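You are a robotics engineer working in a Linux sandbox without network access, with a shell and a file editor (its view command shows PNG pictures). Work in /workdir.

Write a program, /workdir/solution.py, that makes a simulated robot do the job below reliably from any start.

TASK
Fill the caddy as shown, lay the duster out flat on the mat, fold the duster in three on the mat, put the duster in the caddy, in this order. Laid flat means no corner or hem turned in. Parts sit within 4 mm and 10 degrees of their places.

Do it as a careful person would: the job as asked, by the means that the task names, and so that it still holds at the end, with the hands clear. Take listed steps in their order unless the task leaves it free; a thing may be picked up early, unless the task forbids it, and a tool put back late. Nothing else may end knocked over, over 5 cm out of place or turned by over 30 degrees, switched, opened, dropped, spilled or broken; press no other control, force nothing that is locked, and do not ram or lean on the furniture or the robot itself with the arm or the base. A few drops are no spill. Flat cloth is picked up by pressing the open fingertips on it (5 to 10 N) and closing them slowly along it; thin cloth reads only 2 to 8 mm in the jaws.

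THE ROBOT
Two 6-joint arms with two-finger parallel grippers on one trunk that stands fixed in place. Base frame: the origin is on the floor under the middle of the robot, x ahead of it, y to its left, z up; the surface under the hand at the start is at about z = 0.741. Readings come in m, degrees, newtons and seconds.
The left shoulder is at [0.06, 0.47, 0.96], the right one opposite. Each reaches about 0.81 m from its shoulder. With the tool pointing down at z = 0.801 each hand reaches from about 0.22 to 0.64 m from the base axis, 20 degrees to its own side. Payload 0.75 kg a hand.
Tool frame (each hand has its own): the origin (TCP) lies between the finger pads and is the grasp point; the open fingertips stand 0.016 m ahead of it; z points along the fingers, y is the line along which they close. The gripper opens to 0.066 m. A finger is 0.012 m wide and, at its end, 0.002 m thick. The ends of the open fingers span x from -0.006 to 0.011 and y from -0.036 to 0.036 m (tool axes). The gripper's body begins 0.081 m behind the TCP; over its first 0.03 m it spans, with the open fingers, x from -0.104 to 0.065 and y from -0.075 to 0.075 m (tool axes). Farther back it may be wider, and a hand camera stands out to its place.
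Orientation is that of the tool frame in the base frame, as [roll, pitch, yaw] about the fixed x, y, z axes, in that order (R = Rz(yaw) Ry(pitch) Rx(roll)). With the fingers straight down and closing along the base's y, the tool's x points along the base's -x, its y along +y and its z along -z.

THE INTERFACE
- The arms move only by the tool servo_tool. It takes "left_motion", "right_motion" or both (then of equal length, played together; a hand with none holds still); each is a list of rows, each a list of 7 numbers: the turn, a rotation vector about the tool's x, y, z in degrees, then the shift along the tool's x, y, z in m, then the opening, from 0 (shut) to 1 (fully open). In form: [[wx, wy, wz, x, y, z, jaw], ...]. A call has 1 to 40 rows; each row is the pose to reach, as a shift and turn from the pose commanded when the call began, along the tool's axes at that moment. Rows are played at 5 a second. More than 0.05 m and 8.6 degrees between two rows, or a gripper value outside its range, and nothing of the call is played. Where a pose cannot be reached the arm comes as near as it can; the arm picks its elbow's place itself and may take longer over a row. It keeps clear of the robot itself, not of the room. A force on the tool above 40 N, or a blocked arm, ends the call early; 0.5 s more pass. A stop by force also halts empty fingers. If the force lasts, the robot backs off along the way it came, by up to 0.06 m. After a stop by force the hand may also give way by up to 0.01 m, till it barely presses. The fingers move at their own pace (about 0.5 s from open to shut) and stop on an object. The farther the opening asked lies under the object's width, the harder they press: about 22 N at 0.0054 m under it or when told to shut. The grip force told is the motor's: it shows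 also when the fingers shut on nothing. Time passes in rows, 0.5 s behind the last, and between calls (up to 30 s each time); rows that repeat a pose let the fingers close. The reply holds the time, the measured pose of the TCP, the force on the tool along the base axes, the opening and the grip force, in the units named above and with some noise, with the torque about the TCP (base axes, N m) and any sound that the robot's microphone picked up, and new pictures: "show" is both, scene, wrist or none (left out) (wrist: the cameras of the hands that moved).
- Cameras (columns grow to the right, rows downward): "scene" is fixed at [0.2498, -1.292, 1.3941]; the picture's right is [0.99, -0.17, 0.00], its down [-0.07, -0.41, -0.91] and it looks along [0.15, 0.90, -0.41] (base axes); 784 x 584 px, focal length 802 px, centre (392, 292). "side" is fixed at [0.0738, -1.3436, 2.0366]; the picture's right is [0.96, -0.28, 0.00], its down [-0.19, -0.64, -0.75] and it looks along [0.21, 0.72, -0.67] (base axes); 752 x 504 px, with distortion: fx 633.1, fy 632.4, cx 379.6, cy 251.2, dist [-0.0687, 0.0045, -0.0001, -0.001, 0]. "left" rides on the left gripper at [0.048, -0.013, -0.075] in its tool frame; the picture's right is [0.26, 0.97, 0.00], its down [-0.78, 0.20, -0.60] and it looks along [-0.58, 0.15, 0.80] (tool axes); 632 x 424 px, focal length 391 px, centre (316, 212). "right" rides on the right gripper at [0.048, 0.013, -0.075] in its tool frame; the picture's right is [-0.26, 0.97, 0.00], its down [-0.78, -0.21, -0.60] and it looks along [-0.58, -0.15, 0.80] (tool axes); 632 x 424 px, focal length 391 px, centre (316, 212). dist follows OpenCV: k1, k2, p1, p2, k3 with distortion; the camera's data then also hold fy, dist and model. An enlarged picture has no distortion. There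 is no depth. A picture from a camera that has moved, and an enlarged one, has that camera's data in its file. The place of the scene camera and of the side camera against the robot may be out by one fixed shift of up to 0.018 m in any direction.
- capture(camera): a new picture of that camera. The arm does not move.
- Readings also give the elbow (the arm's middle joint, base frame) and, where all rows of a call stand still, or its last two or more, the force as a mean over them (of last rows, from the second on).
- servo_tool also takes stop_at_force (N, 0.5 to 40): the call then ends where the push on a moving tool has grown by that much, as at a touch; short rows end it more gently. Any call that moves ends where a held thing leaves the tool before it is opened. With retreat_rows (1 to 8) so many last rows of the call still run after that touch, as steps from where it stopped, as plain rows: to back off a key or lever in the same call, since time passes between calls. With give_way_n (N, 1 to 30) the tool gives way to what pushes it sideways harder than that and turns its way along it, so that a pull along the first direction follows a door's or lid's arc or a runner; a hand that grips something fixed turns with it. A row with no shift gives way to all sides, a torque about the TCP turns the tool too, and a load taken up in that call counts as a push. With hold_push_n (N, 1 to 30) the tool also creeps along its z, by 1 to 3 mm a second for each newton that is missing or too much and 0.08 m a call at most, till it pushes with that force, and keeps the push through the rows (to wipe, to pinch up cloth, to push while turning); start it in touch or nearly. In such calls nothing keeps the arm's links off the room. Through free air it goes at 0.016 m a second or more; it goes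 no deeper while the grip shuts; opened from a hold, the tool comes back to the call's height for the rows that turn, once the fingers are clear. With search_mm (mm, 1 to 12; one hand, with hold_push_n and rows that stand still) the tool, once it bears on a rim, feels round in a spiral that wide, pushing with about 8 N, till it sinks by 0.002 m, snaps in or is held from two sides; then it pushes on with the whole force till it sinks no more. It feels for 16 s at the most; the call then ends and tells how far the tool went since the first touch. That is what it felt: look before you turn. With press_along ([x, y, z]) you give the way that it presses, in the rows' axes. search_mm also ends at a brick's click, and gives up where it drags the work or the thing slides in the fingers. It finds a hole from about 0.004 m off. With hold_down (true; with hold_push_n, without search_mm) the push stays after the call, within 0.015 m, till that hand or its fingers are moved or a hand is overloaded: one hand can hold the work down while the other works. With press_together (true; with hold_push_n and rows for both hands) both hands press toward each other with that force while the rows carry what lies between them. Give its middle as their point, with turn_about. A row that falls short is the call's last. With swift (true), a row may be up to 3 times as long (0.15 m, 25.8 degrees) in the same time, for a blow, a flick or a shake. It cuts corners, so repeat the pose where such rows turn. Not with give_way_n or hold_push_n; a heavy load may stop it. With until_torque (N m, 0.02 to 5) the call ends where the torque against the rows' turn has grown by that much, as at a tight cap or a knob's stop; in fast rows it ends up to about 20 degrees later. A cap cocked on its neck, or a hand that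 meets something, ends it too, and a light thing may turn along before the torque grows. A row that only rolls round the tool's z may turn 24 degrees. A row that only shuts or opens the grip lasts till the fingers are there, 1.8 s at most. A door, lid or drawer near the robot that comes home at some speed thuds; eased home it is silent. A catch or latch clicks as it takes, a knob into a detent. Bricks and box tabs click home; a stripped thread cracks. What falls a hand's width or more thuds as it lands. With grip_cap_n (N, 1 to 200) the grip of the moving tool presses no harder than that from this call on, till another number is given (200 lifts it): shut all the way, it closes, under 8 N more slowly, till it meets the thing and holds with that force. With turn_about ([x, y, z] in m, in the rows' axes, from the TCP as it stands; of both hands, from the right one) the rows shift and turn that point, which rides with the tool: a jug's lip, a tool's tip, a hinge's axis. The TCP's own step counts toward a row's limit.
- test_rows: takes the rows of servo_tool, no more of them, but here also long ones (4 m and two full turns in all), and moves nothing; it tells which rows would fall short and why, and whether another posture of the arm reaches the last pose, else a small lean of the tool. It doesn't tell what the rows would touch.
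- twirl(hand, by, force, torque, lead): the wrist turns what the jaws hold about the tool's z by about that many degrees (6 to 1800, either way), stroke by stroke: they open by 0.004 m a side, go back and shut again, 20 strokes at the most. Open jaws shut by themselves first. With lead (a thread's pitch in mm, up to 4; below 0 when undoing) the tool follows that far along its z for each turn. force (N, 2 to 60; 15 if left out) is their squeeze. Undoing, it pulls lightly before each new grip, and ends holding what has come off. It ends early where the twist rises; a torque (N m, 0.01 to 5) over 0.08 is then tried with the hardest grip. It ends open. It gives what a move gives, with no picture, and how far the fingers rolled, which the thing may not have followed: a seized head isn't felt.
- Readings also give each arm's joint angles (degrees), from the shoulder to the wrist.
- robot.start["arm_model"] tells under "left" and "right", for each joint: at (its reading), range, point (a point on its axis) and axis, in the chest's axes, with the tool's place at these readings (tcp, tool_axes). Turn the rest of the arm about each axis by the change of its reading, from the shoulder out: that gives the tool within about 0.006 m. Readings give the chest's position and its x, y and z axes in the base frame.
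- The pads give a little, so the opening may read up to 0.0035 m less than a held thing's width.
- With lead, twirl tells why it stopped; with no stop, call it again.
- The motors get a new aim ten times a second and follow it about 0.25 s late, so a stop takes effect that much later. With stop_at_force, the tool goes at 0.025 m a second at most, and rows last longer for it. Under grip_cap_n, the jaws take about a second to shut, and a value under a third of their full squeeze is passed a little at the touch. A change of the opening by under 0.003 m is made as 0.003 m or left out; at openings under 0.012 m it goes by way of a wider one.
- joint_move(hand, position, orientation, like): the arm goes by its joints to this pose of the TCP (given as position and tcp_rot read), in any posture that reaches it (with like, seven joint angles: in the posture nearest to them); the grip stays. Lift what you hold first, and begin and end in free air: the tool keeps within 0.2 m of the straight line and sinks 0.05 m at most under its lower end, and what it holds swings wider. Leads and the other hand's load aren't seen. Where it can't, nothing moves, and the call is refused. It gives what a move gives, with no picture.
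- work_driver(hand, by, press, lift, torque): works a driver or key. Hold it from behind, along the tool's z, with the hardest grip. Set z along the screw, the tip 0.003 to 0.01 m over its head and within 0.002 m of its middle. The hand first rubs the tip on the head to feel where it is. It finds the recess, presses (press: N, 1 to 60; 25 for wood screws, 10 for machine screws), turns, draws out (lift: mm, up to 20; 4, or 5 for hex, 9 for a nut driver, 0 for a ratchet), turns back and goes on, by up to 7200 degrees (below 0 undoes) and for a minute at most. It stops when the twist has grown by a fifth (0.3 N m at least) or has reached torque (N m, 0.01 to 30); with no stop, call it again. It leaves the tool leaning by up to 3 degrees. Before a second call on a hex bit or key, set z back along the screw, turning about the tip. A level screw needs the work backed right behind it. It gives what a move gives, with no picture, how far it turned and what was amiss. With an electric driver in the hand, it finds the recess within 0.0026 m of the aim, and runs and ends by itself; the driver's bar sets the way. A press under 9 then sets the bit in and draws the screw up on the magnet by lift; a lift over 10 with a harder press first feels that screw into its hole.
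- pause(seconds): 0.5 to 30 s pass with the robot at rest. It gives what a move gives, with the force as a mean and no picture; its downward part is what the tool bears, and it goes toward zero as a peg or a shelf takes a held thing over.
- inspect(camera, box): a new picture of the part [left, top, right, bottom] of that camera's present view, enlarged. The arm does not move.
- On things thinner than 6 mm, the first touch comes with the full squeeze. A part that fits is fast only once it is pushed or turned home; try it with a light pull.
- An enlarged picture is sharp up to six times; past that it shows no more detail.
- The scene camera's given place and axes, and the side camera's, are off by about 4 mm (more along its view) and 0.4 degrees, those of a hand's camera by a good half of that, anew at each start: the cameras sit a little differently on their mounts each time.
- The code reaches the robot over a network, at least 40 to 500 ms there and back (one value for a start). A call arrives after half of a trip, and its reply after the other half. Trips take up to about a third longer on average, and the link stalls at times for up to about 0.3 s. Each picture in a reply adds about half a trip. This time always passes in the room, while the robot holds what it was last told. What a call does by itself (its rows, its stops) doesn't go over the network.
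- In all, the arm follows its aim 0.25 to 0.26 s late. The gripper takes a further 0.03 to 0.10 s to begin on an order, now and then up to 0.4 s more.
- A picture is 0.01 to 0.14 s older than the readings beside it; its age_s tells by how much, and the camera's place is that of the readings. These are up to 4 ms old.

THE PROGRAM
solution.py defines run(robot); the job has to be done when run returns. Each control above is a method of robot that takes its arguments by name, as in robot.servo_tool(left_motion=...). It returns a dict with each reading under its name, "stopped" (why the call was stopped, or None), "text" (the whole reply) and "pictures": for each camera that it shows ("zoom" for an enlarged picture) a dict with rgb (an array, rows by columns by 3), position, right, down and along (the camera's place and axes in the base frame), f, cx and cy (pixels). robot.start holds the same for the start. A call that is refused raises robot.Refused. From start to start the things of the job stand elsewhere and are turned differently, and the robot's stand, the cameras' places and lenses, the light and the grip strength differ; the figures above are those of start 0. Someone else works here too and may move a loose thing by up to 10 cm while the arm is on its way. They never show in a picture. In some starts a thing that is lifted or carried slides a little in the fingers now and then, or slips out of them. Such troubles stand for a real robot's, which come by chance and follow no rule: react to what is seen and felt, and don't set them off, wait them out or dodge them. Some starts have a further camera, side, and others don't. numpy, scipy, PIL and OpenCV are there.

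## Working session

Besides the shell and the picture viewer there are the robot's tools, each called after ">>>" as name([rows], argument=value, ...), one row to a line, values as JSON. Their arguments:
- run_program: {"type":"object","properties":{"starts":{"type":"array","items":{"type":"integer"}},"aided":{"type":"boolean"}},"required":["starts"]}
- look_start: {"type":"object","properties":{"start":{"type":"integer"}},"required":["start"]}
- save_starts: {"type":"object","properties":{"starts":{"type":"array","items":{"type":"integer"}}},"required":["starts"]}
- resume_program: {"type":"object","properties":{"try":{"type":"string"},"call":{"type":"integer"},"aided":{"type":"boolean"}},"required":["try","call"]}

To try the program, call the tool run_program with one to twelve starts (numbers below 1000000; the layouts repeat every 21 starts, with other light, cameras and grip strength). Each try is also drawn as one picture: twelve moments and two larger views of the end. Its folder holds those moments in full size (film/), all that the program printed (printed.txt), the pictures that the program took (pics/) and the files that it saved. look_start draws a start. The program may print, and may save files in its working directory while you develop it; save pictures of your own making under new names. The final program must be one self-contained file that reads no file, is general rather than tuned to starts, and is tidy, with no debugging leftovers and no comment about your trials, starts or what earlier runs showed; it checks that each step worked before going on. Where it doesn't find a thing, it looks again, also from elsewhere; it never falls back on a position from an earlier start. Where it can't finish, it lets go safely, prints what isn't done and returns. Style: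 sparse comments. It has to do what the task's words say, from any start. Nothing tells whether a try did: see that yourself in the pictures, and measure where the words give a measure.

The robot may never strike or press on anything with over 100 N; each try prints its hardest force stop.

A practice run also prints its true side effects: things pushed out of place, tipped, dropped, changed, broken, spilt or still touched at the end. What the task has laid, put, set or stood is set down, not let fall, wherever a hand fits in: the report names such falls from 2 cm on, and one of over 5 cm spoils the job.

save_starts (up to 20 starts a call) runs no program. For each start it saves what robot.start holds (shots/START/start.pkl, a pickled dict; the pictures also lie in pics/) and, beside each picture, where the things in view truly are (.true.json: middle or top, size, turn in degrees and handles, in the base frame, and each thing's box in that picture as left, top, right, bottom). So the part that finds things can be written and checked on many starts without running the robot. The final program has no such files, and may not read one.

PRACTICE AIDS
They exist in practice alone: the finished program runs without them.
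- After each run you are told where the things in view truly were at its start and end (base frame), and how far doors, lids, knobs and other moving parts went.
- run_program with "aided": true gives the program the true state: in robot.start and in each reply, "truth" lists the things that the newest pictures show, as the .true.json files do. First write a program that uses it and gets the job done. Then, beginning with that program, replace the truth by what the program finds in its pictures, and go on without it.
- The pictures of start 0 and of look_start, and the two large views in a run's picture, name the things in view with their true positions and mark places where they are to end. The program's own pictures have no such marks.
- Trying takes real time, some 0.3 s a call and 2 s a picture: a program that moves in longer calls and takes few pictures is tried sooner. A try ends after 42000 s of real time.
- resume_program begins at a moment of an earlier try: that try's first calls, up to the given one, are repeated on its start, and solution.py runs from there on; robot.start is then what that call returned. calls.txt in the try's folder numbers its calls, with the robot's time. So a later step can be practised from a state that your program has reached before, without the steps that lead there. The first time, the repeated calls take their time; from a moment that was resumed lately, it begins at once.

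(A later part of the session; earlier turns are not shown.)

```bash
cd /workdir && ls && wc -l src/*.py && cat src/e_cloth.py
```

```text
build.sh
data
dbg.py
exp
final.py
final_032.py
final_039.py
mkdbg.sh
pics
runs
shots
solution.py
src
src_bak_018
src_bak_019
src_bak_022
src_bak_031
src_bak_032
src_bak_039
src_bak_cfold
start0
v
   413 src/a_core.py
   253 src/b_bench.py
   260 src/c_sight.py
   536 src/d_parts.py
   515 src/e_cloth.py
    21 src/f_run.py
  1998 total
SIDE = 0.28
CLOTH = MAT_TOP + 0.002
SCOOP, BITE, FULL_BITE = 0.036, 0.027, 0.032
INSET = BITE / np.sqrt(2)
TWIST = 0.004
ONE_LAYER, THREE_LAYERS = 0.0006, 0.00215
WIDE = np.array([0.18, 0.18])
Corner = namedtuple("Corner", "tip inward blunt")


class Outline:
    """The duster as it shows from above."""

    def __init__(self, sights, centre, half, z=CLOTH + 0.002, materials=("duster", "tan")):
        step = 0.001
        points = grid(centre, half, step, z)
        share = sum(sight.view.sample(sight.share(*materials) * sight.free, points) for sight in sights)
        free = sum(sight.view.sample(sight.free, points) for sight in sights)
        mask = ndimage.binary_fill_holes(largest(tidy(share > 0.4 * np.maximum(free, 1), 5, 3)))
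        self.area = mask.sum() * step ** 2
        if self.area < 0.001:
            raise Mishap("the duster is not where it was")
        contour = max(cv2.findContours(np.uint8(mask), cv2.RETR_EXTERNAL, cv2.CHAIN_APPROX_NONE)[0], key=len)[:, 0]
        rim = ndimage.gaussian_filter1d(points[contour[:, 1], contour[:, 0], :2], 1.0, axis=0, mode="wrap")
        way = np.r_[0, np.cumsum(np.linalg.norm(np.diff(rim, axis=0), axis=1))]
        self.rim = np.stack([np.interp(np.arange(0, way[-1], step), way, rim[:, k]) for k in (0, 1)], 1)
        free[[0, -1]] = free[:, [0, -1]] = 0
        self.true = values(ndimage.minimum_filter(free, 7), (self.rim - points[0, 0, :2])[:, ::-1] / step) > 0.5
        self.centre = points[mask][:, :2].mean(0)

    def corners(self, size=30):
        """The tips of the outline, each with the way in along its middle; one that curls up shows only on a larger scale."""
        sense, corners = np.sign(cv2.contourArea(np.float32(self.rim), True)), []
        for leg, widest in ((size, 112), (size + 28, 128), (size, 128)):
            before, after = (unit(np.roll(self.rim, k, 0) - self.rim) for k in (leg, -leg))
            convex = sense * (after[:, 0] * before[:, 1] - after[:, 1] * before[:, 0]) > 0
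            angle = np.where(convex, np.degrees(np.arccos(np.clip((before * after).sum(1), -1, 1))), 180)
            tips = (angle == ndimage.minimum_filter1d(angle, 41, mode="wrap")) & (angle < widest)
            for i in np.flatnonzero(tips & ndimage.minimum_filter1d(self.true, 21, mode="wrap")):
                if all(norm(self.rim[i] - corner.tip) > 0.035 for corner in corners):
                    corners.append(Corner(self.rim[i], unit(before[i] + after[i]), widest > 112))
        return corners

    def corners_toward(self, way):
        """The corners that point that way, the farthest and sharpest first."""
        corners = [corner for corner in self.corners() if corner.inward @ unit(way) < -0.3]
        return sorted(corners, key=lambda corner: 0.03 * corner.blunt - corner.tip @ unit(way))

    def corner_like(self, corner):
        """The corner that was seen from afar, or the outline's end there."""
        found = [other for other in self.corners(20) if norm(other.tip - corner.tip) < 0.03 and other.inward @ corner.inward > 0.6]
        if not found and corner.blunt:
            found = [corner._replace(tip=tip) for tip in self.rim[self.true & (np.linalg.norm(self.rim - corner.tip, axis=1) < 0.022)]]
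        if not found:
            raise Mishap("the duster's corner is not where it was")
        other = min(found, key=lambda other: other.tip @ corner.inward)
        return other._replace(inward=unit(corner.inward + other.inward))

    def hem(self, way):
        """The near (-1) or far (1) tips on the left and on the right, if they can be the ends of one hem."""
        pairs = product(self.corners_toward([way, 1])[:2], self.corners_toward([way, -1])[:2])
        return next(((left, right) for left, right in pairs if left.tip[1] > right.tip[1] + 0.15 and norm(left.tip - right.tip) < SIDE + 0.03), None)

    def flaw(self, hem):
        """How far the outline between these corners is from a whole, straight hem."""
        i, j = (np.linalg.norm(self.rim - corner.tip, axis=1).argmin() for corner in hem)
        arc, chord = 0.001 * min(abs(i - j), len(self.rim) - abs(i - j)), norm(self.rim[i] - self.rim[j])
        return abs(chord - SIDE) + arc - chord + 0.01 * sum(corner.blunt for corner in hem)

    def box(self):
        """Middle, length, width and the way along the smallest rectangle round it."""
        centre, size, angle = cv2.minAreaRect(np.float32(self.rim))
        return np.array(centre), max(size), min(size), heading(angle + 90 * (size[1] > size[0]))

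    def end(self, middle, along):
        """Where the outline begins on this line."""
        ahead, aside = ((self.rim - middle) @ planar(bearing(along))).T
        return middle + along * ahead[np.abs(aside) < 0.012].min(initial=0)

    def lack(self):
        """How far the outline stays from the corners of its box."""
        middle, length, width, along = self.box()
        corners = slab((length / 2, width / 2), 0)[:, :2] @ planar(bearing(along)).T
        return max(np.linalg.norm(self.rim - middle - corner, axis=1).min() for corner in corners)

    def is_flat(self, share, slack):
        return self.area > share * SIDE ** 2 and self.lack() < slack

    def is_strip(self):
        _, length, width, _ = self.box()
        return length > SIDE - 0.02 and 0.085 < width < 0.118 and self.area < 0.39 * SIDE ** 2 and self.lack() < 0.035


def with_tips_at(tip, R, jaw=None):
    return tip + 0.0053 * abs(R[2, 0]) * UP - R @ TIP, R, jaw


def tips_of(arm):
    p, R = arm.aim
    return p + R @ TIP - 0.0053 * abs(R[2, 0]) * UP


def posture(R):
    """The tool's facing, and its lean as a vector."""
    tilt = np.cross(-UP, R[:, 2])
    lean = np.arcsin(min(1, norm(tilt)))
    return bearing(-(turn(-unit(tilt) * lean) @ R)[:2, 0]), np.degrees(lean) * unit(R[:2, 2])


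def leaning(facing, lean):
    return tool(facing, norm(lean), bearing(lean))


def level_tool(arm, spots, facing):
    """The tool with both fingertips level, leaning no more than it must to reach the spots."""
    lean = arm.lean_for([at(spot, z) for spot in spots for z in (CLOTH, CLOTH + 0.04)], facing)
    if lean is None:
        raise Mishap(f"the duster is out of the {arm.name} hand's reach")
    return tool(facing, lean)


def best_facing(arm, spot, wanted):
    """The facing next to the wanted one, either way round, with which the hand gets at the spot."""
    radial = arm.facing(spot)
    wanted = radial + wrap(wanted - radial, 180)
    options = []
    for facing in np.linspace(wanted, radial, 7):
        lean = arm.lean_for([at(spot, CLOTH), at(spot, CLOTH + 0.04)], facing)
        if lean is not None:
            options.append((lean + 0.3 * abs(facing - wanted), facing))
    return min(options, default=(0, radial))[1]


class Duster:
    """Spreads the duster on the mat, folds it and lays it in the caddy."""

    def __init__(self, rig, kit):
        self.rig, self.kit, self.mat = rig, kit, kit.mat
        self.stage, self.insets, self.outward = "loose", {}, {}
        self.spreads = self.slides = self.nudges = self.tucks = self.setbacks = self.balks = self.last_hem = 0
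        self.edge = self.mat[0] - MAT_HALF[0]
        self.near = max(min(self.edge + 0.032, 0.375), self.edge + 0.02)
        self.middle = np.array([self.near + SIDE / 2, max(0.0, self.mat[1] - 0.065)])
        self.patch = self.mat[:2] + [0.08, 0.3], np.array([0.16, 0.15])

    def see(self, centre, half):
        """The outline about this place, each hand within reach looking at its side of it."""
        arms = [arm for arm in self.rig.arms if centre[1] * arm.side > -0.18]
        shift = np.array([0, half[1] / 3 * (len(arms) - 1)])
        sights = gaze(self.rig, {arm: (centre + arm.side * shift, half - shift) for arm in arms})
        outline = Outline(sights, centre, (0.32, 0.32))  #D
        say('see', round(outline.area / SIDE ** 2, 3), outline.true.mean().round(2), np.array(outline.box()[1:3]), round(outline.lack() * 1e3), round(wrap(bearing(outline.box()[3]), 90)), [outline.hem(w) and round(outline.flaw(outline.hem(w)) * 1e3) for w in (-1, 1)], [c[0].round(3) for c in outline.corners()]); duster()  #D
        return Outline(sights, centre, (0.32, 0.32))

    def find(self):
        """The outline, looked for where it is expected, then all over the bench, and again if it runs out of view."""
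        for centre, half in [self.patch] + [(self.mat[:2] + [0, y], WIDE) for y in (0, 0.35, -0.33)]:
            with suppress(Mishap):
                outline = self.see(centre, half)
                for _ in range(2):
                    if outline.true.mean() < 0.8 or (outline.true.mean() < 0.97 and outline.centre[1] < self.middle[1] + 0.17):
                        outline = self.see(outline.centre, WIDE)
                return outline
        raise Failed("the duster was not found")

    def press(self, poses, force):
        """Bring the fingertips down on the cloth; returns the pushes that give this force."""
        rig = self.rig
        rig.play({arm: arm.path((p + 0.035 * UP, R, jaw), (p + 0.015 * UP,), speed=0.1) for arm, (p, R, jaw) in poses.items()})
        rig.settle(*poses, within=0.002, tries=2)
        push = dict.fromkeys(poses, force)
        for _ in range(3):
            rig.play({arm: arm.path((pose[0],), speed=0.05) for arm, pose in poses.items()}, push=push)
            lack = {arm: force + 4 - arm.force[2] for arm in poses}
            if max(map(abs, lack.values())) < 3:
                break
            push = {arm: push[arm] + np.clip(lack[arm], -8, 8) for arm in poses}
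        return push

    def pinch(self, poses, force=10, sweep=np.zeros(3)):
        """Press, shut and lift a little; returns the hands that came up empty."""
        rig, push = self.rig, self.press(poses, force)
        paths = {}
        for arm in poses:
            (p, R), jaws = arm.aim, np.linspace(arm.jaw, 0.24, int(arm.jaw / (0.08 if sweep.any() else 0.16)))[1:]
            drift = OPENING / 2 * (sweep - abs(R[2, 1]) * UP)
            paths[arm] = [(p + (arm.jaw - max(jaw, 0.1)) * drift, R, jaw) for jaw in np.r_[jaws, 0, 0]]
        rig.play(paths, push=push)
        for _ in range(2):
            if rig.stopped or not all(arm.squeeze > 2 and arm.gap < 0.014 for arm in poses):
                rig.play({arm: [arm.aim + (0.0,)] for arm in poses}, push=push)
        for _ in range(2):
            if rig.play({arm: arm.path((at(arm.aim[0], pose[0][2] + 0.012), None, 0.0), speed=0.03) for arm, pose in poses.items()}, touch=True):
                break
        say('pinch', [(arm.gap, arm.squeeze) for arm in poses])  #D
        return [arm for arm in poses if arm.gap < ONE_LAYER]

    def stand_back(self, *busy):
        for arm in self.rig.arms:
            if arm not in busy and norm(arm.aim[0] - park(arm)[0]) > 0.02:
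                self.rig.move(arm, (at(arm.aim[0], max(arm.aim[0][2], 0.9)),), park(arm))

    def wipe(self, arm, spot, stroke, z, force, facing):
        """Press the fingertips on the cloth and slide it along."""
        R = level_tool(arm, [spot, spot + stroke], facing)
        p, _, _ = with_tips_at(at(spot, z), R)
        go(self.rig, arm, (at(p, 0.88), R, 0.0))
        push = self.press({arm: (p, R, 0.0)}, force)
        self.rig.play({arm: arm.path((p + at(stroke, 0),), speed=0.04)}, push=push)
        show(arm, 'wiped')  #D
        self.lift([arm], 0.08)

    def nudge(self, outline, arm, corner):
        """Slide the duster by its far side till the near corner lies well on the mat."""
        outer = outline.rim[(outline.rim @ [0.6, 0.8 * arm.side]).argmax()]
        spot = outer + 0.05 * unit(outline.centre - outer)
        stroke = np.clip(1.3 * (self.edge + 0.035 - corner.tip[0]), 0.03, 0.085) * heading(8 * arm.side)
        say('nudge', spot, stroke)  #D
        self.wipe(arm, spot, stroke, CLOTH - 0.001, 5, arm.facing(spot))

    def slide(self, outline):
        """Draw the flat duster toward its place by its leading side; returns False if no hand can."""
        middle, _, _, along = outline.box()
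        shift, swing = self.middle - middle, wrap(-bearing(along), 90)
        # It trails like a cart, so a hold to one side of its way turns it as well.
        aside = np.clip(swing / (1 - np.exp(-norm(shift) / 0.24)), -35, 35)
        lead = heading(bearing(shift) - aside)
        spot = outline.end(middle, -lead) - 0.024 * lead
        stroke = self.middle + planar(swing) @ (spot - middle) - spot
        reach = lambda arm, share: norm(spot + share * stroke - arm.shoulder[:2])
        ways = [(share, -reach(arm, 0), arm) for arm, share in product(self.rig.arms, np.linspace(0.3, 1, 15))
                if max(reach(arm, 0), reach(arm, share)) < 0.65]
        if not ways or not within(spot, self.mat, MAT_HALF - 0.008):
            return False
        share, _, arm = max(ways, key=lambda way: way[:2])
        say('slide', arm.name, spot, stroke, share, round(swing), round(aside))  #D
        self.wipe(arm, spot, share * stroke, CLOTH - 0.001, 5, arm.facing(spot + share * stroke * (reach(arm, share) > reach(arm, 0))))
        self.patch = middle + share * shift, np.array([0.16, 0.165])
        return True

    def take_corners(self, corners, first=BITE):
        """Each hand looks at its corner from close by and scoops it up along the diagonal."""
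        rig, corners = self.rig, dict(corners)
        self.insets, self.outward = {}, {arm: -corner.inward for arm, corner in corners.items()}

        def scoop(arm, bite):
            tip, inward, _ = corners[arm]
            spot = tip + (bite - SCOOP / 2) * inward
            R = level_tool(arm, [spot], best_facing(arm, spot, bearing(inward) + 90))
            return with_tips_at(at(spot, max(self.kit.floor(spot), MAT_TOP) + 0.001), R, SCOOP / OPENING)

        self.stand_back(*corners)
        for bite in (first, FULL_BITE, FULL_BITE, FULL_BITE):
            poses = {arm: scoop(arm, bite) for arm in corners}
            rig.play({arm: arm.path((p + R @ [0.035, 0, -0.085] + 0.02 * norm(R[:2, 2]) * UP, R, 1.0), rest=1) for arm, (p, R, _) in poses.items()})
            for arm, corner in corners.items():
                corners[arm] = Outline([Sight(rig.look(arm.name))], corner.tip, (0.09, 0.09)).corner_like(corner)
                say('corner', corner.tip, round(bearing(corner.inward)), corner.blunt, ((corners[arm].tip - corner.tip) * 1e3).round(), round(bearing(corners[arm].inward)), corners[arm].blunt)  #D
            # Each miss draws the corner outward; off the mat, the outer finger finds no ground.
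            if self.insets and any(corner.tip[0] < self.edge - 0.005 for corner in corners.values()):
                break
< truncated lines 292-295 >
...arm]._replace(blunt=True) for arm in empty}
            if not corners:
                return
            self.lift(empty, 0.02)
        raise Mishap("the duster's corner could not be picked up")

    def carry(self, ways, facings=None, step=0.022):
        """Lead the fingertips through these points, leaning outward where the reach calls for it."""
        ways = {arm: np.array([tips_of(arm)] + list(way)) for arm, way in ways.items()}
        legs = np.max([np.linalg.norm(np.diff(way, axis=0), axis=1) for way in ways.values()], 0)
        marks = np.r_[0, np.cumsum(np.maximum(np.ceil(legs / step), 1))]
        rows = np.arange(1, marks[-1] + 1)
        paths = {}
        for arm, way in ways.items():
            tips = np.stack([np.interp(rows, marks, way[:, k]) for k in range(3)], 1)
            facing, lean = posture(arm.aim[1])
            faces = facing + wrap((facings or {}).get(arm, facing) - facing) * rows / rows[-1]
            leans = np.outer(1 - rows / rows[-1], lean)
            outward = np.array([heading(arm.facing(tip)) for tip in tips])
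            extra = np.array([self.extra_lean(arm, *row) for row in zip(tips, faces, leans, outward)])
            extra = (extra - 4.0 * np.abs(rows[:, None] - rows)).max(1)
            paths[arm] = [with_tips_at(tip, leaning(*row), arm.jaw) for tip, *row in zip(tips, faces, leans + extra[:, None] * outward)]
        self.rig.play(paths)
        say('carried', [(arm.gap, arm.force.round(0)) for arm in ways])  #D
        if self.rig.stopped or min(arm.gap for arm in ways) < 0.0005:
            raise Mishap("the duster slipped")

    @staticmethod
    def extra_lean(arm, tip, facing, lean, outward):
        for extra in range(80):
            total = lean + extra * outward
            R = leaning(facing, total)
            if arm.stretch(tip - R @ TIP, R) <= EASY_REACH + (FULL_REACH - EASY_REACH) * min(norm(total) / 38, 1) ** 2:
                return extra
        raise Mishap(f"the {arm.name} hand cannot take the duster that far")

    def lift(self, arms, rise):
        self.rig.play({arm: arm.path((arm.aim[0] + rise * UP - 0.04 * at(arm.aim[1][:2, 2], 0),), speed=0.12) for arm in arms})

    def put(self, slides, z=CLOTH, width=0.025, force=5, skim=0.025):
        """Set the pinches down, wipe them out as the fingers open, and skim on to lay the tips flat."""
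        spots = {arm: with_tips_at(at(tips_of(arm), z), arm.aim[1])[0] for arm in slides}
        push = dict.fromkeys(slides, force)
        self.rig.play({arm: arm.path((spot,), speed=0.06) for arm, spot in spots.items()}, push=push)
        self.rig.play({arm: [(spots[arm] + k / 6 * at(slide, 0), arm.aim[1], min(k / 3, 1) * width / OPENING) for k in range(1, 7)]
                       for arm, slide in slides.items()}, push=push)
        if skim:
            self.rig.play({arm: arm.path((spots[arm] + at(slide + skim * unit(slide), 0),), speed=0.05) for arm, slide in slides.items()}, touch=True)
        self.lift(slides, 0.06)

    def fetch(self, corner):
        """Draw the duster over to where both hands reach its near corners."""
        arm = self.rig.left
        self.take_corners({arm: corner})
        start, goal = tips_of(arm), at([0.41, self.middle[1] - 0.08], CLOTH + 0.012)
        self.carry({arm: [at([start[0] + 0.015, start[1] + 0.35 * (goal[1] - start[1])], goal[2]), goal]}, {arm: -55}, step=0.03)
        self.put({arm: 0.025 * heading(-125)})

    def trail(self, arm):
        """Let the duster hang from one hand, and lay it out across the mat."""
        tail, end = at(self.middle + [0.09, -0.03 * arm.side], 1.1), at(self.middle + [-0.12, 0.13 * arm.side], CLOTH + 0.012)
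        self.carry({arm: [at(tips_of(arm), 1.0), tail, at(0.2 * tail + 0.8 * end, 0.82), end]}, {arm: 45 * arm.side}, step=0.025)
        self.put({arm: 0.025 * unit([-1, arm.side])})

    def shake_out(self, outline):
        """Take whichever corner is best in reach, and trail the duster by it."""
        ways = [(norm(corner.tip - arm.shoulder[:2]) + 0.1 * corner.blunt + (self.kit.floor(corner.tip) > MAT_TOP), arm, corner)
                for corner in outline.corners() for arm in self.rig.arms]
        if not ways:
            raise Mishap("no corner of the duster shows")
        _, arm, corner = sorted(ways, key=lambda way: way[0])[self.setbacks // 3 % min(len(ways), 3)]
        say('SHAKE', arm.name)  #D
        self.take_corners({arm: corner})
        self.trail(arm)

    def hands(self, x, z, shift=0.0):
        return {arm: at([x + inset - INSET + arm.side * TWIST, self.middle[1] + shift + arm.side * (SIDE / 2 - inset - 0.002)], z)
                for arm, inset in self.insets.items()}

    def lead(self, *stops, **options):
        """Both hands, a duster's width apart, go through these pairs of x and z."""
        stops = [self.hands(*stop) for stop in stops]
        self.carry({arm: [stop[arm] for stop in stops] for arm in self.rig.arms}, **options)

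    def square_on(self, way):
        """The facings for a near (-1) or far (1) hem that runs straight across."""
        facings = {arm: posture(arm.aim[1])[0] for arm in self.rig.arms}
        return {arm: facing + wrap(-45 * way * arm.side - facing, 180) for arm, facing in facings.items()}

    def spread(self, corners, way):
        """Let the duster hang from its near (-1) or far (1) corners, then lay it down toward that side."""
        say('SPREAD', way)  #D
        self.take_corners(zip(self.rig.arms, corners))
        start, end = np.mean([tips_of(arm)[0] for arm in self.rig.arms]), self.middle[0] + way * (SIDE / 2 - INSET - 0.012)
        hang = np.clip(self.middle[0] - way * 0.21, 0.24, 0.69)
        self.lead((0.6 * start + 0.4 * hang, 0.93), (hang, CLOTH + 0.29), facings=self.square_on(way), step=0.03)
        fault(self.rig, None, 'spread')  #D
        self.lead((hang + 0.04 * way, CLOTH + 0.245), (end - 0.08 * way, CLOTH + 0.03), (end, CLOTH + 0.012), step=0.025)
        self.put({arm: 0.025 * unit([way, arm.side]) for arm in self.rig.arms})

    def fold(self, corners):
        """Pleat the duster: the far third stays, the middle one is laid out over it, the near one back over that."""
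        third, start, shift = SIDE / 3, 0.275, 0.010
        crease, top = start - INSET + 2 * third + 0.004, 2 * third - INSET
        self.take_corners(zip(self.rig.arms, corners), FULL_BITE)
        self.lead((start, CLOTH + 0.015), facings=self.square_on(-1), step=0.015)
        self.lead((start + 0.35 * top, CLOTH + 0.5 * top), (crease - 0.01, CLOTH + top - 0.01, shift),
                  (crease + 0.03, CLOTH + top - 0.015, shift), step=0.02)
        self.lead((crease + third + 0.009, CLOTH + third - INSET + 0.008, shift), step=0.015)
        self.lead((crease + third - 0.03, CLOTH + third - INSET + 0.005, shift), (crease + INSET + 0.005, CLOTH + 0.02, shift), step=0.012)
        self.put({arm: 0.025 * unit([-1, arm.side]) for arm in self.rig.arms}, z=CLOTH + 0.002, force=3)

    def take_strip(self, outline):
        """Scoop up all three layers at the folded duster's end; returns the way along it."""
        rig, arm, width = self.rig, self.rig.right, 0.052
        middle, _, _, along = outline.box()
        along = along * np.sign(along @ (middle - arm.shoulder[:2]))
        facing = bearing(along) - 90

        def scoop(end):
            spot = end + (width / 2 - 0.005) * along
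            R = turn(np.radians(5) * at(heading(facing), 0)) @ level_tool(arm, [spot], facing)
            return with_tips_at(at(spot, CLOTH - 0.001 + width / 2 * abs(R[2, 1])), R, width / OPENING)

        end, self.outward = outline.end(middle, along), {arm: -along}
        # Too thin a pinch has missed the lowest layer; it is laid back and taken anew.
        for least, slack in ((THREE_LAYERS, 0.015), (ONE_LAYER, 0.03)):
            p, R, _ = scoop(end)
            go(rig, arm, (p + R @ [0.035, 0, -0.085], R, 1.0), rest=1)
            close = Outline([Sight(rig.look(arm.name))], end + 0.02 * along, (0.09, 0.09))
            duster()  #D
            say('end', end, ((close.end(middle, along) - end) * 1e3).round(1), (close.centre - middle) @ planar(90) @ along)  #D
            if norm(close.end(middle, along) - end) > slack or abs((close.centre - middle) @ planar(90) @ along) > 0.025:
                raise Mishap("the folded duster is not where it was")
            end = close.end(middle, along)
            self.pinch({arm: scoop(end)}, 12, 0.7 * at(along, 0))
            if arm.gap > least:
                return along
            self.put({arm: -0.025 * along}, z=CLOTH + 0.002, force=3, skim=0.01)
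        raise Mishap("the folded duster could not be picked up")

    def stow(self, outline):
        """Let the folded duster hang from one end, and lay it along the tray."""
        arm = self.rig.right
        self.kit.find_caddy()
        along = self.take_strip(outline)
        start, way = tips_of(arm)[:2], self.kit.caddy[3]
        over = lambda x, z: placed(np.array([x, -0.006, TRAY_FLOOR - CADDY_TOP + z]), self.kit.tray)
        self.carry({arm: [at(start + 0.015 * along, 0.80)]}, step=0.025)
        closeup(self.rig, at(start, 0.765), 'raised')  #D
        self.carry({arm: [at(start + 0.04 * along - [0.03, 0], 1.0), at(start - [0.06, 0], 1.11)]}, step=0.025)
        fault(self.rig, arm, 'hung')  #D
        self.carry({arm: [over(-0.02, 0.365), over(0.16, 0.31)]}, {arm: way - 90}, step=0.015)
        closeup(self.rig, over(0.1, 0.15), 'above', 0.18)  #D
        self.carry({arm: [over(0.145, 0.265), over(-0.085, 0.04), over(-0.108, 0.02)]}, step=0.015)
        closeup(self.rig, over(0, 0.02), 'down', 0.18)  #D
        self.put({arm: -0.018 * heading(way)}, z=TRAY_FLOOR + 0.005, force=3, skim=0)

    def tuck(self, slack):
        """Look into the tray and draw in what hangs over its rim; returns the stage that the duster was found at."""
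        arm, sights = self.rig.right, next(self.kit.caddy_views(), None)
        if not sights:
            raise Mishap("the caddy does not show")
        tray, axes = self.kit.tray[:2], planar(self.kit.caddy[3])
        try:
            outline = Outline(self.kit.hide_seated(sights), tray, (0.3, 0.25), CADDY_TOP + 0.002, ("duster",))
        except Mishap:
            return "loose"
        local = (outline.rim - tray) @ axes
        beyond = np.abs(local) - TRAY_HALF
        i, axis = np.unravel_index(beyond.argmax(), beyond.shape)
        say('tray', round(outline.area / SIDE ** 2, 3), local.min(0), local.max(0), outline.true.mean().round(2)); duster()  #D
        if not slack < beyond[i, axis] < 0.07:
            return "done" if beyond[i, axis] <= slack else "loose"
        spot = tray + axes @ np.clip(local[i], 0.025 - TRAY_HALF, TRAY_HALF - 0.025)
        stroke = -min(beyond[i, axis] + 0.008, 0.05) * np.sign(local[i, axis]) * axes[:, axis]
        self.wipe(arm, spot, stroke, TRAY_FLOOR + 0.006, 3, best_facing(arm, spot, self.kit.caddy[3]))
        return "stowed"

    def release(self):
        """Lay down what the hands still hold, and raise them open."""
        holding = [arm for arm in self.rig.arms if arm.jaw == 0 and arm.gap > 0.0005]
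        if len(holding) == 1 and tips_of(holding[0])[2] > 0.82:
            self.stand_back(*holding)
            self.trail(holding[0])
        elif holding:
            self.carry({arm: [at(tips_of(arm), self.kit.floor(tips_of(arm)) + 0.014)] for arm in holding})
            if all(self.kit.floor(tips_of(arm)) <= MAT_TOP for arm in holding):
                self.put({arm: 0.025 * self.outward[arm] for arm in holding})
        self.rig.play({arm: arm.path((None, None, 1.0), (at(arm.aim[0], max(arm.aim[0][2], 0.86)),)) for arm in self.rig.arms})

    def step(self):
        """Do what the duster's looks call for, so that a spoilt step is done again."""
        if self.stage == "stowed":
            self.tucks += 1
            self.stage = self.tuck(0.003 + 0.002 * self.tucks)
            return
        outline = self.find()
        middle, _, _, along = outline.box()
        hems, leads = {way: hem for way in (-1, 1) if (hem := outline.hem(way))}, outline.corners_toward([-0.7, -1])
        self.patch = outline.centre, WIDE
        if self.stage == "folded" and outline.is_strip():
            self.stow(outline)
            self.stage, self.tucks = "stowed", 0
            return
        self.stage, share, near = "loose", outline.area / SIDE ** 2, hems.get(-1, ())
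        stuck = self.balks > 3 or (self.setbacks % 3 == 2 and share < 0.6)
        short = [(arm, corner) for arm, corner in zip(self.rig.arms, near) if corner.tip[0] < self.edge + 0.004]
        if short and self.nudges < 2 and (share > 0.9 or self.setbacks):
            self.nudges += 1
            return self.nudge(outline, *min(short, key=lambda pair: pair[1].tip[0]))
        self.nudges, ease = 0, max(self.spreads - 1, 0)
        in_place = norm(middle - self.middle) < 0.035 and all(within(point, self.mat, MAT_HALF) for point in outline.rim[::5])
        if in_place and near and abs(wrap(bearing(along), 90)) < 8 + 1.5 * ease and outline.is_flat(0.948 - 0.007 * ease, 0.0185 + 0.003 * ease):
            dump((self.rig, self.kit, self), 'flat')  #D
            # From here on, a corner that the fingers have curled is no reason to spread it again.
            self.stage, self.spreads = "flat", 4
            self.fold(near)
            self.stage, self.patch = "folded", (np.array([0.49, self.middle[1]]), np.array([0.08, 0.165]))
            dump((self.rig, self.kit, self), 'folded')  #D
        elif not in_place and outline.is_flat(0.92, 0.03) and self.slides < 5 and self.slide(outline):
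            self.slides += 1
        elif outline.centre[1] > self.middle[1] + 0.17 and leads and not stuck:
            self.fetch(leads[0])
            self.patch = self.middle + [0.01, 0.05], np.array([0.17, 0.19])
        elif hems and not stuck:
            # What is turned in along one hem falls out when the duster hangs from the other.
            cost = lambda way: outline.flaw(hems[way]) + 0.012 * (1 + 3 * self.balks) * (way == self.last_hem) if self.last_hem else way
            self.last_hem = min(hems, key=cost)
            self.spread(hems[self.last_hem], self.last_hem)
            self.patch, self.spreads = (self.middle, np.array([0.16, 0.165])), min(self.spreads + 1, 4)
            self.setbacks += share < 0.6
        else:
            self.shake_out(outline)
            self.patch = self.middle, WIDE
            self.setbacks += 1

    def finish(self):
        for _ in range(30):
            try:
                if self.balks:
                    self.release()
                self.step()
                self.balks = 0
            except Mishap as mishap:
                print(mishap)
                say('MISHAP', mishap)  #D
                self.balks, self.setbacks = self.balks + 1, self.setbacks + 1
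            if self.stage == "done":
                return
        raise Failed("the duster could not be brought further")
```

```bash
cd /workdir && sed -n 286,300p src/e_cloth.py; cat src/f_run.py; cat final.py; cat exp/e24.py; cat build.sh
```

```text
            paths[arm] = [with_tips_at(tip, leaning(*row), arm.jaw) for tip, *row in zip(tips, faces, leans + extra[:, None] * outward)]
        self.rig.play(paths)
        say('carried', [(arm.gap, arm.force.round(0)) for arm in ways])  #D
        if self.rig.stopped or min(arm.gap for arm in ways) < 0.0005:
            raise Mishap("the duster slipped")

    @staticmethod
    def extra_lean(arm, tip, facing, lean, outward):
        for extra in range(80):
            total = lean + extra * outward
            R = leaning(facing, total)
            if arm.stretch(tip - R @ TIP, R) <= EASY_REACH + (FULL_REACH - EASY_REACH) * min(norm(total) / 38, 1) ** 2:
                return extra
        raise Mishap(f"the {arm.name} hand cannot take the duster that far")

def run(robot):
    rig, kit, duster = Rig(robot), None, None
    try:
        kit = Kit(rig, *survey_bench(rig))
        dump((rig, kit), 'survey')  #D
        for part in PARTS:
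            kit.fit_in(part)
        dump((rig, kit), 'filled')  #D
        duster = Duster(rig, kit)
        duster.finish()
        print("done")
    except Exception as failure:
        steps = ["fill the caddy", "lay the duster flat", "fold the duster", "put the duster in the caddy"]
        done = {"loose": 1, "flat": 2}.get(duster.stage, 3) if duster else 0
        print(f"{failure}; not done: {', '.join(steps[done:])}")
        say('FAILED', failure)  #D
        if kit:
            with suppress(Exception):
                (duster or kit).release()
    with suppress(Failed):
        rig.play({arm: arm.path(park(arm)[:2]) for arm in rig.arms})
import re
s='\n\n'.join(open(f'src/{n}.py').read().strip('\n')+'\n' for n in 'a_core b_bench c_sight d_parts e_cloth f_run'.split())
s=''.join(l for l in s.splitlines(True) if not l.rstrip().endswith('#D'))
open('solution.py','w').write(s)
MODE={169:'far',183:'far',184:'far',170:'drop',180:'drop',181:'drop1',171:'drop1'}
def main(robot):
    mode=MODE.get(START)
    if not mode: return plain(robot)
    rig=Rig(robot); kit=Kit(rig,*survey_bench(rig)); dump((rig,kit),'survey'); D=Duster(rig,kit)
    D.stow=lambda o:None; D.tuck=lambda s:'done'
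    real=globals()['dump']; globals()['dump']=lambda o,n:say('checkpoint',n)
    def drop(arms):
        def f(rig,_):
            rig.play({a:a.path((None,None,1.0),rows=2,rest=2) for a in arms}); return True
        return f
    if mode=='drop': FAULTS['spread']=drop(rig.arms)
    if mode=='drop1': FAULTS['spread']=drop([rig.arms[START%2]])
    try:
        if mode=='far':
            for _ in range(5):
                if not D.spreads: D.step()
            o=D.find(); D.spread(o.hem(1),1); D.last_hem=1; D.spreads=2
        D.finish(); print('done')
    except Failed as e: say('FAILED',e); print(e)
cat src/a_core.py src/b_bench.py src/c_sight.py src/d_parts.py src/e_cloth.py exp/harness.py exp/parts1.py $1 > solution.py
```

```bash
cd /workdir && cat src/a_core.py
```

```text
"""Fill the care kit caddy, then spread, fold and stow the duster."""
import re
from collections import namedtuple
from contextlib import suppress
from functools import lru_cache
from itertools import islice, product

import cv2
import numpy as np
from scipy import ndimage
from scipy.spatial import cKDTree
from scipy.spatial.transform import Rotation

BENCH = 0.740
MAT_TOP = BENCH + 0.003
BENCH_RGB = np.array([180.0, 170.0, 150.0])
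MAT_RGB = np.array([80.0, 105.0, 85.0])
MAT_HALF = np.array([0.1847, 0.2497])
OPENING = 0.066
TIP = np.array([0.0035, 0.0, 0.016])
WRIST = 0.200
EASY_REACH = 0.562
FULL_REACH = 0.588
UP = np.array([0.0, 0.0, 1.0])
JOINTS = [0, 1, 3, 4, 5, 6]
# How far each joint gives per N m.
GIVE = np.radians([0.17, 0.17, 0.09, 0.43, 0.27, 0.54])


class Failed(Exception):
    """A step could not be done."""


class Mishap(Failed):
    """A step went wrong, and is worth another try."""


def unit(v):
    v = np.asarray(v, float)
    return v / (np.linalg.norm(v, axis=-1, keepdims=True) + 1e-12)


def norm(v):
    return float(np.linalg.norm(v))


def turn(vector):
    return cv2.Rodrigues(np.asarray(vector, float))[0]


def turn_of(matrix):
    return Rotation.from_matrix(matrix).as_rotvec()


def heading(degrees):
    return np.array([np.cos(np.radians(degrees)), np.sin(np.radians(degrees))])


def bearing(v):
    return float(np.degrees(np.arctan2(v[1], v[0])))


def wrap(degrees, period=360.0):
    return (degrees + period / 2) % period - period / 2


def at(xy, z):
    return np.array([xy[0], xy[1], z], float)


def planar(degrees):
    c, s = heading(degrees)
    return np.array([[c, -s], [s, c]])


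def tool(facing, lean=0.0, toward=None):
    """Fingers down, closing across `facing`, along which the camera looks; they lean that way, or `toward`."""
    toward = facing if toward is None else toward
    return Rotation.from_euler("ZYZ", [toward, -lean, facing - toward], degrees=True).as_matrix() @ np.diag([-1.0, 1.0, -1.0])


class Arm:
    """One arm: its readings, what it was told, and the corrections that give its true pose."""

    def __init__(self, name, start):
        model = start["arm_model"][name]
        chest = np.array(start["chest position"])
        self.name = name
        self.side = 1.0 if name == "left" else -1.0
        self.zero = np.radians(model["at"])[JOINTS]
        self.limits = np.radians(np.array(model["range"])[JOINTS] + [1, -1]).T
        self.limits[0, 2] = np.radians(16)
        self.points = np.array(model["point"])[JOINTS] + chest
        self.axes = unit(np.array(model["axis"])[JOINTS])
        self.home = np.array(model["tcp"]) + chest, Rotation.from_matrix(np.array(model["tool_axes"]).T).as_matrix()
        self.shoulder = self.points[1]
        self.offset = np.zeros(6)
        self.mount = np.zeros(6)
        self.read(start)
        self.jaw = 1.0
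        # Per joint: the error of `told` and the friction against its usual size, with their covariance.
        self.play = np.tile([0.0, 1.0], (6, 1))
        self.doubt = np.tile(np.diag([0.0, 0.3 ** 2]), (6, 1, 1))
        self.resync()
        picture = start["pictures"][name]
        p, R = self.reading
        self.eye = R.T @ (picture["position"] - p), R.T @ axes_of(picture)

    def chain(self, q):
        R, t = np.eye(3), np.zeros(3)
        axes, points = [], []
        for axis, point, angle in zip(self.axes, self.points, q - self.zero):
            axes.append(R @ axis)
            points.append(R @ point + t)
            step = turn(axis * angle)
            t = t + R @ (point - step @ point)
            R = R @ step
        return R @ self.home[0] + t, R @ self.home[1], np.array(axes), np.array(points)

    def forward(self, q):
        return self.chain(q)[:2]

    def jacobian(self, q):
        p, _, axes, points = self.chain(q)
        return np.vstack([np.cross(axes, p - points).T, axes.T])

    def inverse(self, p, R, q):
        q = np.array(q, float)
        for _ in range(40):
            p1, R1, axes, points = self.chain(q)
            error = np.r_[p - p1, turn_of(R @ R1.T)]
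            if np.abs(error).max() < 2e-6:
                break
            J = np.vstack([np.cross(axes, p1 - points).T, axes.T])
            step = np.linalg.solve(J.T @ J + 1e-6 * np.eye(6), J.T @ error)
            q += step * min(1.0, 0.4 / np.abs(step).max())
            q[2] = max(q[2], np.radians(18))
        return q

    def read(self, reply):
        get = lambda key: np.array(reply[f"{self.name}_{key}"], float)
        self.reading = get("position"), Rotation.from_euler("xyz", get("tcp_rot"), degrees=True).as_matrix()
        self.q = self.inverse(*self.reading, np.radians(get("joint angles"))[JOINTS])
        self.gap = float(get("finger_gap"))
        self.squeeze = float(get("gripper_force"))
        self.force = np.array(reply.get(f"{self.name}_mean force", get("wrist_force")), float)

    def resync(self):
        """Take the present pose as the commanded one, as the robot does after a stop."""
        self.told = self.reading
        self.aim_q = self.q.copy()
        self.slip = np.zeros(6)
        self.play[:, 0] = 0
        self.doubt[:, 0, :] = self.doubt[:, :, 0] = 0
        self.doubt[:, 0, 0] = np.radians(0.6) ** 2

    def drag(self, q):
        """The usual sag and friction of the joints, as angles."""
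        p, R = self.forward(q)
        lever = max(norm((p - 0.12 * R[:, 2] - self.shoulder)[:2]), 0.3) - 0.35
        return np.radians([0, -4.2 * lever, 0, 0, 0, 0]), np.radians([0.14, 0.75 + 2.2 * lever, 0.45, 0.25, 0.35, 0.15])

    def learn(self):
        """Update the friction model from where a move through free air has ended."""
        sag, friction = self.drag(self.q)
        lag = self.inverse(*self.told, self.q) - self.q - sag
        for j in np.flatnonzero(np.abs(self.slip) > 0.99):
            h = np.array([1.0, self.slip[j] * friction[j]])
            P = self.doubt[j] + np.diag([np.radians(0.12) ** 2, 0.03 ** 2])
            gain = P @ h / (h @ P @ h + np.radians(0.2) ** 2)
            self.play[j] += gain * np.clip(lag[j] - h @ self.play[j], -0.025, 0.025)
            self.doubt[j] = P - np.outer(gain, h @ P)
        self.play[:, 1] = np.clip(self.play[:, 1], 0.3, 2.2)

    @property
    def pose(self):
        return self.forward(self.q + self.offset)

    @property
    def aim(self):
        return self.forward(self.aim_q + self.offset)

    def within_limits(self, p, R):
        q = self.inverse(p, R, self.zero) - self.offset
        return np.abs(q - q.clip(*self.limits)).max() == 0

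    def facing(self, xy):
        return bearing(np.asarray(xy)[:2] - self.shoulder[:2])

    def stretch(self, p, R):
        return norm(p - WRIST * R[:, 2] - self.shoulder)

    def lean_for(self, tips, facing, toward=None, least=0.0, most=38.0):
        """The smallest lean with which the fingertips reach all these points with ease, or just."""
        for lean in np.arange(least, most + 0.1, 1.0):
            R = tool(facing, lean, toward)
            stretch = max(self.stretch(tip - R @ TIP, R) for tip in tips)
            if stretch <= EASY_REACH + (FULL_REACH - EASY_REACH) * min(lean / 38, 1) ** 2:
                return float(lean)
        return None

    def path(self, *stops, speed=0.18, spin=33.0, rows=None, rest=0):
        """Rows (place, axes, jaw) from the present aim through the stops; None keeps a value."""
        p0, R0 = self.aim
        jaw0, out = self.jaw, []
        for stop in stops:
            p, R, jaw = (tuple(stop) + (None, None))[:3]
            p = p0 if p is None else np.asarray(p, float)
            R = R0 if R is None else R
            jaw = jaw0 if jaw is None else jaw
            swing = self.swing(p0, R0, p, R)
            n = rows or int(np.ceil(max(1, 5 * norm(p - p0) / speed, 5 * swing[0] / spin)))
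            for t in np.arange(1, n + 1) / n:
                out.append((p0 + (p - p0) * t, swing[1](t), jaw0 + (jaw - jaw0) * t))
            p0, R0, jaw0 = p, R, jaw
        return out + out[-1:] * rest

    def swing(self, p0, R0, p1, R1):
        """Angle and course of a turn that keeps the wrist's roll off its end stops."""
        f0, f1 = (bearing([R[1, 1], -R[0, 1]]) for R in (R0, R1))
        a0, a1 = self.facing(p0), self.facing(p1)
        yaw = np.radians(wrap(f1 - a1) - wrap(f0 - a0) + wrap(a1 - a0))
        rest = turn_of(R0.T @ turn(-yaw * UP) @ R1)
        return np.degrees(np.hypot(yaw, norm(rest))), lambda t: turn(t * yaw * UP) @ R0 @ turn(t * rest)

    def commands(self, path, push=None):
        """Commanded poses for a path of true poses, with sag and friction made up for."""
        aim, slip, out = self.aim_q, self.slip, []
        for p, R, jaw in path:
            q = self.inverse(p, R, aim + self.offset) - self.offset
            if norm(self.forward(q + self.offset)[0] - p) > 0.004 or np.abs(q - aim).max() > 1.0:
                raise Mishap(f"the {self.name} hand cannot reach {p.round(2)}")
            sag, friction = self.drag(q)
            slip = np.clip(slip + 3.0 * (q - aim) / friction, -1, 1)
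            aim, told = q, q + sag + self.play[:, 0] + slip * friction * self.play[:, 1]
            if push:
                told = told + GIVE * (self.jacobian(q)[:3].T @ (-push * UP))
            out.append((self.forward(told.clip(*self.limits)), jaw, aim, slip))
        return out


def room(one, other):
    """The space left between two hands at these poses."""
    balls = np.array([[0.0, 0.0, -0.01], [-0.02, 0.0, -0.11], [0.0, 0.0, -0.19]])
    radii = np.array([0.03, 0.082, 0.06])
    a, b = (pose[0] + balls @ pose[1].T for pose in (one, other))
    return float((np.linalg.norm(a[:, None] - b, axis=-1) - radii[:, None] - radii).min())


def axes_of(picture):
    return np.array([picture["right"], picture["down"], picture["along"]], float).T


def rough_gain(rgb):
    """Gains that give the pale parts of a picture the bench's share of red."""
    pixels = cv2.blur(np.asarray(rgb, np.float32), (5, 5))[::3, ::3].reshape(-1, 3)
    pale = pixels[(pixels.min(1) > 0.6 * np.percentile(pixels[:, 1], 90)) & (pixels.max(1) < 1.45 * pixels.min(1))]
    red = np.median(pale[:, 0] / pale[:, 1]) if len(pale) > 300 else BENCH_RGB[0] / BENCH_RGB[1]
    return np.array([BENCH_RGB[0] / BENCH_RGB[1] / red, 1.0, 1.0])


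class View:
    """A picture with the corrected place of its camera."""

    def __init__(self, picture, gain, arm=None, shift=None):
        self.gain = np.float32(gain)
        self.rgb = np.asarray(picture["rgb"], np.float32) * self.gain
        self.f = np.array([picture["f"], picture.get("fy", picture["f"])], float)
        self.centre = np.array([picture["cx"], picture["cy"]], float) - 0.5
        if picture.get("dist") is not None:
            K = np.array([[self.f[0], 0, self.centre[0]], [0, self.f[1], self.centre[1]], [0, 0, 1]])
            self.rgb = cv2.undistort(self.rgb, K, np.array(picture["dist"], float))
        self.given = np.array(picture["position"], float), axes_of(picture)
        self.c, self.C = self.given
        self.arm = arm.name if arm else None
        if arm:
            self.q, self.gap = arm.q.copy(), arm.gap
            self.read = arm.forward(self.q)
            self.correct(arm, arm.offset, arm.mount)
        elif shift is not None:
            self.move(shift)

    def correct(self, arm, offset, mount):
        p, R = self.tool = arm.forward(self.q + offset)
        swing = R @ self.read[1].T
        self.C = swing @ self.given[1] @ turn(mount[:3])
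        self.c = p + swing @ (self.given[0] - self.read[0] + self.given[1] @ mount[3:])

    def move(self, shift):
        self.C, self.c = self.given[1] @ turn(shift[:3]), self.given[0] + shift[3:]

    def project(self, points):
        local = (np.asarray(points, float) - self.c) @ self.C
        return local[..., :2] / np.maximum(local[..., 2:], 1e-4) * self.f + self.centre

    def rays(self, pixels):
        flat = (np.asarray(pixels, float) - self.centre) / self.f
        return np.concatenate([flat, np.ones(flat.shape[:-1] + (1,))], -1) @ self.C.T

    def onto(self, pixels, z):
        rays = self.rays(pixels)
        return self.c + rays * ((z - self.c[2]) / np.minimum(rays[..., 2:], -1e-3))

    def inside(self, pixels, margin=0):
        h, w = self.rgb.shape[:2]
        u, v = pixels[..., 0], pixels[..., 1]
        return (u >= margin) & (u <= w - 1 - margin) & (v >= margin) & (v <= h - 1 - margin)

    def sample(self, image, points, outside=0):
        """The image's values at a grid of points in the room."""
        uv = np.clip(self.project(points), -1e4, 1e4).astype(np.float32)
        return cv2.remap(image, uv[..., 0], uv[..., 1], cv2.INTER_LINEAR, borderValue=outside)


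class Rig:
    """The robot, moved and seen in true coordinates."""

    def __init__(self, robot):
        self.robot = robot
        self.left, self.right = self.arms = [Arm(name, robot.start) for name in ("left", "right")]
        self.fixed = {name: np.zeros(6) for name in ("scene", "side") if name in robot.start["pictures"]}
        self.gain = {name: rough_gain(picture["rgb"]) for name, picture in robot.start["pictures"].items()}
        self.stopped = None

    def view(self, name, picture):
        if name in self.fixed:
            return View(picture, self.gain[name], shift=self.fixed[name])
        return View(picture, self.gain[name], getattr(self, name))

    def look(self, name):
        return self.view(name, self.robot.capture(camera=name)["pictures"][name])

    def play(self, paths, push=None, touch=False):
        """Play {arm: rows}; returns False if the robot stopped early."""
        n = max(len(path) for path in paths.values())
        paths = {arm: path + path[-1:] * (n - len(path)) for arm, path in paths.items()}
        free = push is None and not touch
        push = push or {}
        rooms = [room(*poses) for poses in zip(*(paths.get(arm, [arm.aim] * n) for arm in self.arms))]
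        if min(rooms) < min(0, room(self.left.aim, self.right.aim) - 0.005):
            raise Mishap("the hands would meet")
        for _ in range(3):
            if self.send(self.subdivide({arm: arm.commands(path, push.get(arm)) for arm, path in paths.items()})):
                for arm in paths if free else ():
                    arm.learn()
                return True
            # With a straight elbow, friction alone can read as an overload: go on more slowly.
            if not (free and "limit" in self.stopped and any(arm.q[2] < np.radians(60) for arm in paths)):
                break
            done = np.argmin(sum(np.array([norm(row[0] - arm.pose[0]) + 0.1 * norm(row[1] - arm.pose[1]) for row in path])
                                 for arm, path in paths.items()))
            paths = {arm: arm.path(*path[done:], rows=2) for arm, path in paths.items()}
        return False

    def send(self, plans):
        for first in range(0, len(next(iter(plans.values()))), 40):
            motions = {}
            for arm, plan in plans.items():
                p0, R0 = arm.told
                motions[arm.name + "_motion"] = [
                    np.r_[np.degrees(turn_of(R0.T @ R)), R0.T @ (p - p0), np.clip(jaw, 0, 1)].tolist()
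                    for (p, R), jaw, _, _ in plan[first:first + 40]]
            try:
                reply = self.robot.servo_tool(**motions)
            except self.robot.Refused as refusal:
                raise Mishap(f"a move was refused: {refusal}") from None
            for arm in self.arms:
                arm.read(reply)
            # A row that falls short ends the call and stays the commanded one.
            short = re.search(r"out of reach.*?row (\d+)", reply["text"])
            for arm, plan in plans.items():
                arm.told, arm.jaw, arm.aim_q, arm.slip = plan[first:first + (int(short[1]) if short else 40)][-1]
                if reply["stopped"]:
                    arm.resync()
            self.stopped = reply["stopped"] or (short and short[0])
            if short: say('SHORT', reply["text"][short.start() - 11:].split('\n')[0])  #D
            if self.stopped:
                return False
        return True

    @staticmethod
    def subdivide(plans):
        """Split the rows that are too long for the robot."""
        out = {arm: [] for arm in plans}
        last = {arm: arm.told for arm in plans}
        for step in zip(*plans.values()):
            moves = [(row[0][0] - last[arm][0], turn_of(last[arm][1].T @ row[0][1])) for arm, row in zip(plans, step)]
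            n = int(np.ceil(max(max(norm(d) / 0.048, np.degrees(norm(w)) / 8.3, 1) for d, w in moves)))
            for arm, row, (d, w) in zip(plans, step, moves):
                p, R = last[arm]
                out[arm] += [((p + d * k / n, R @ turn(w * k / n)),) + row[1:] for k in range(1, n + 1)]
                last[arm] = row[0]
        return out

    def move(self, arm, *stops, **options):
        return self.play({arm: arm.path(*stops, **options)})

    def settle(self, *arms, within=0.0015, tries=3):
        """Nudge the joints till the tools are where they were aimed."""
        for _ in range(tries):
            plans = {}
            for arm in arms:
                if norm(arm.pose[0] - arm.aim[0]) > within:
                    error, told = arm.aim_q - arm.q, arm.inverse(*arm.told, arm.q)
                    slip = np.where(np.abs(error) > np.radians(0.12), np.sign(error), arm.slip)
                    told = told + error + 0.8 * (slip - arm.slip) * arm.drag(arm.q)[1] * arm.play[:, 1]
                    plans[arm] = [(arm.forward(told.clip(*arm.limits)), arm.jaw, arm.aim_q, slip)]
            if not plans or not self.send(self.subdivide(plans)):
                return
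            for arm in plans:
                arm.learn()
```

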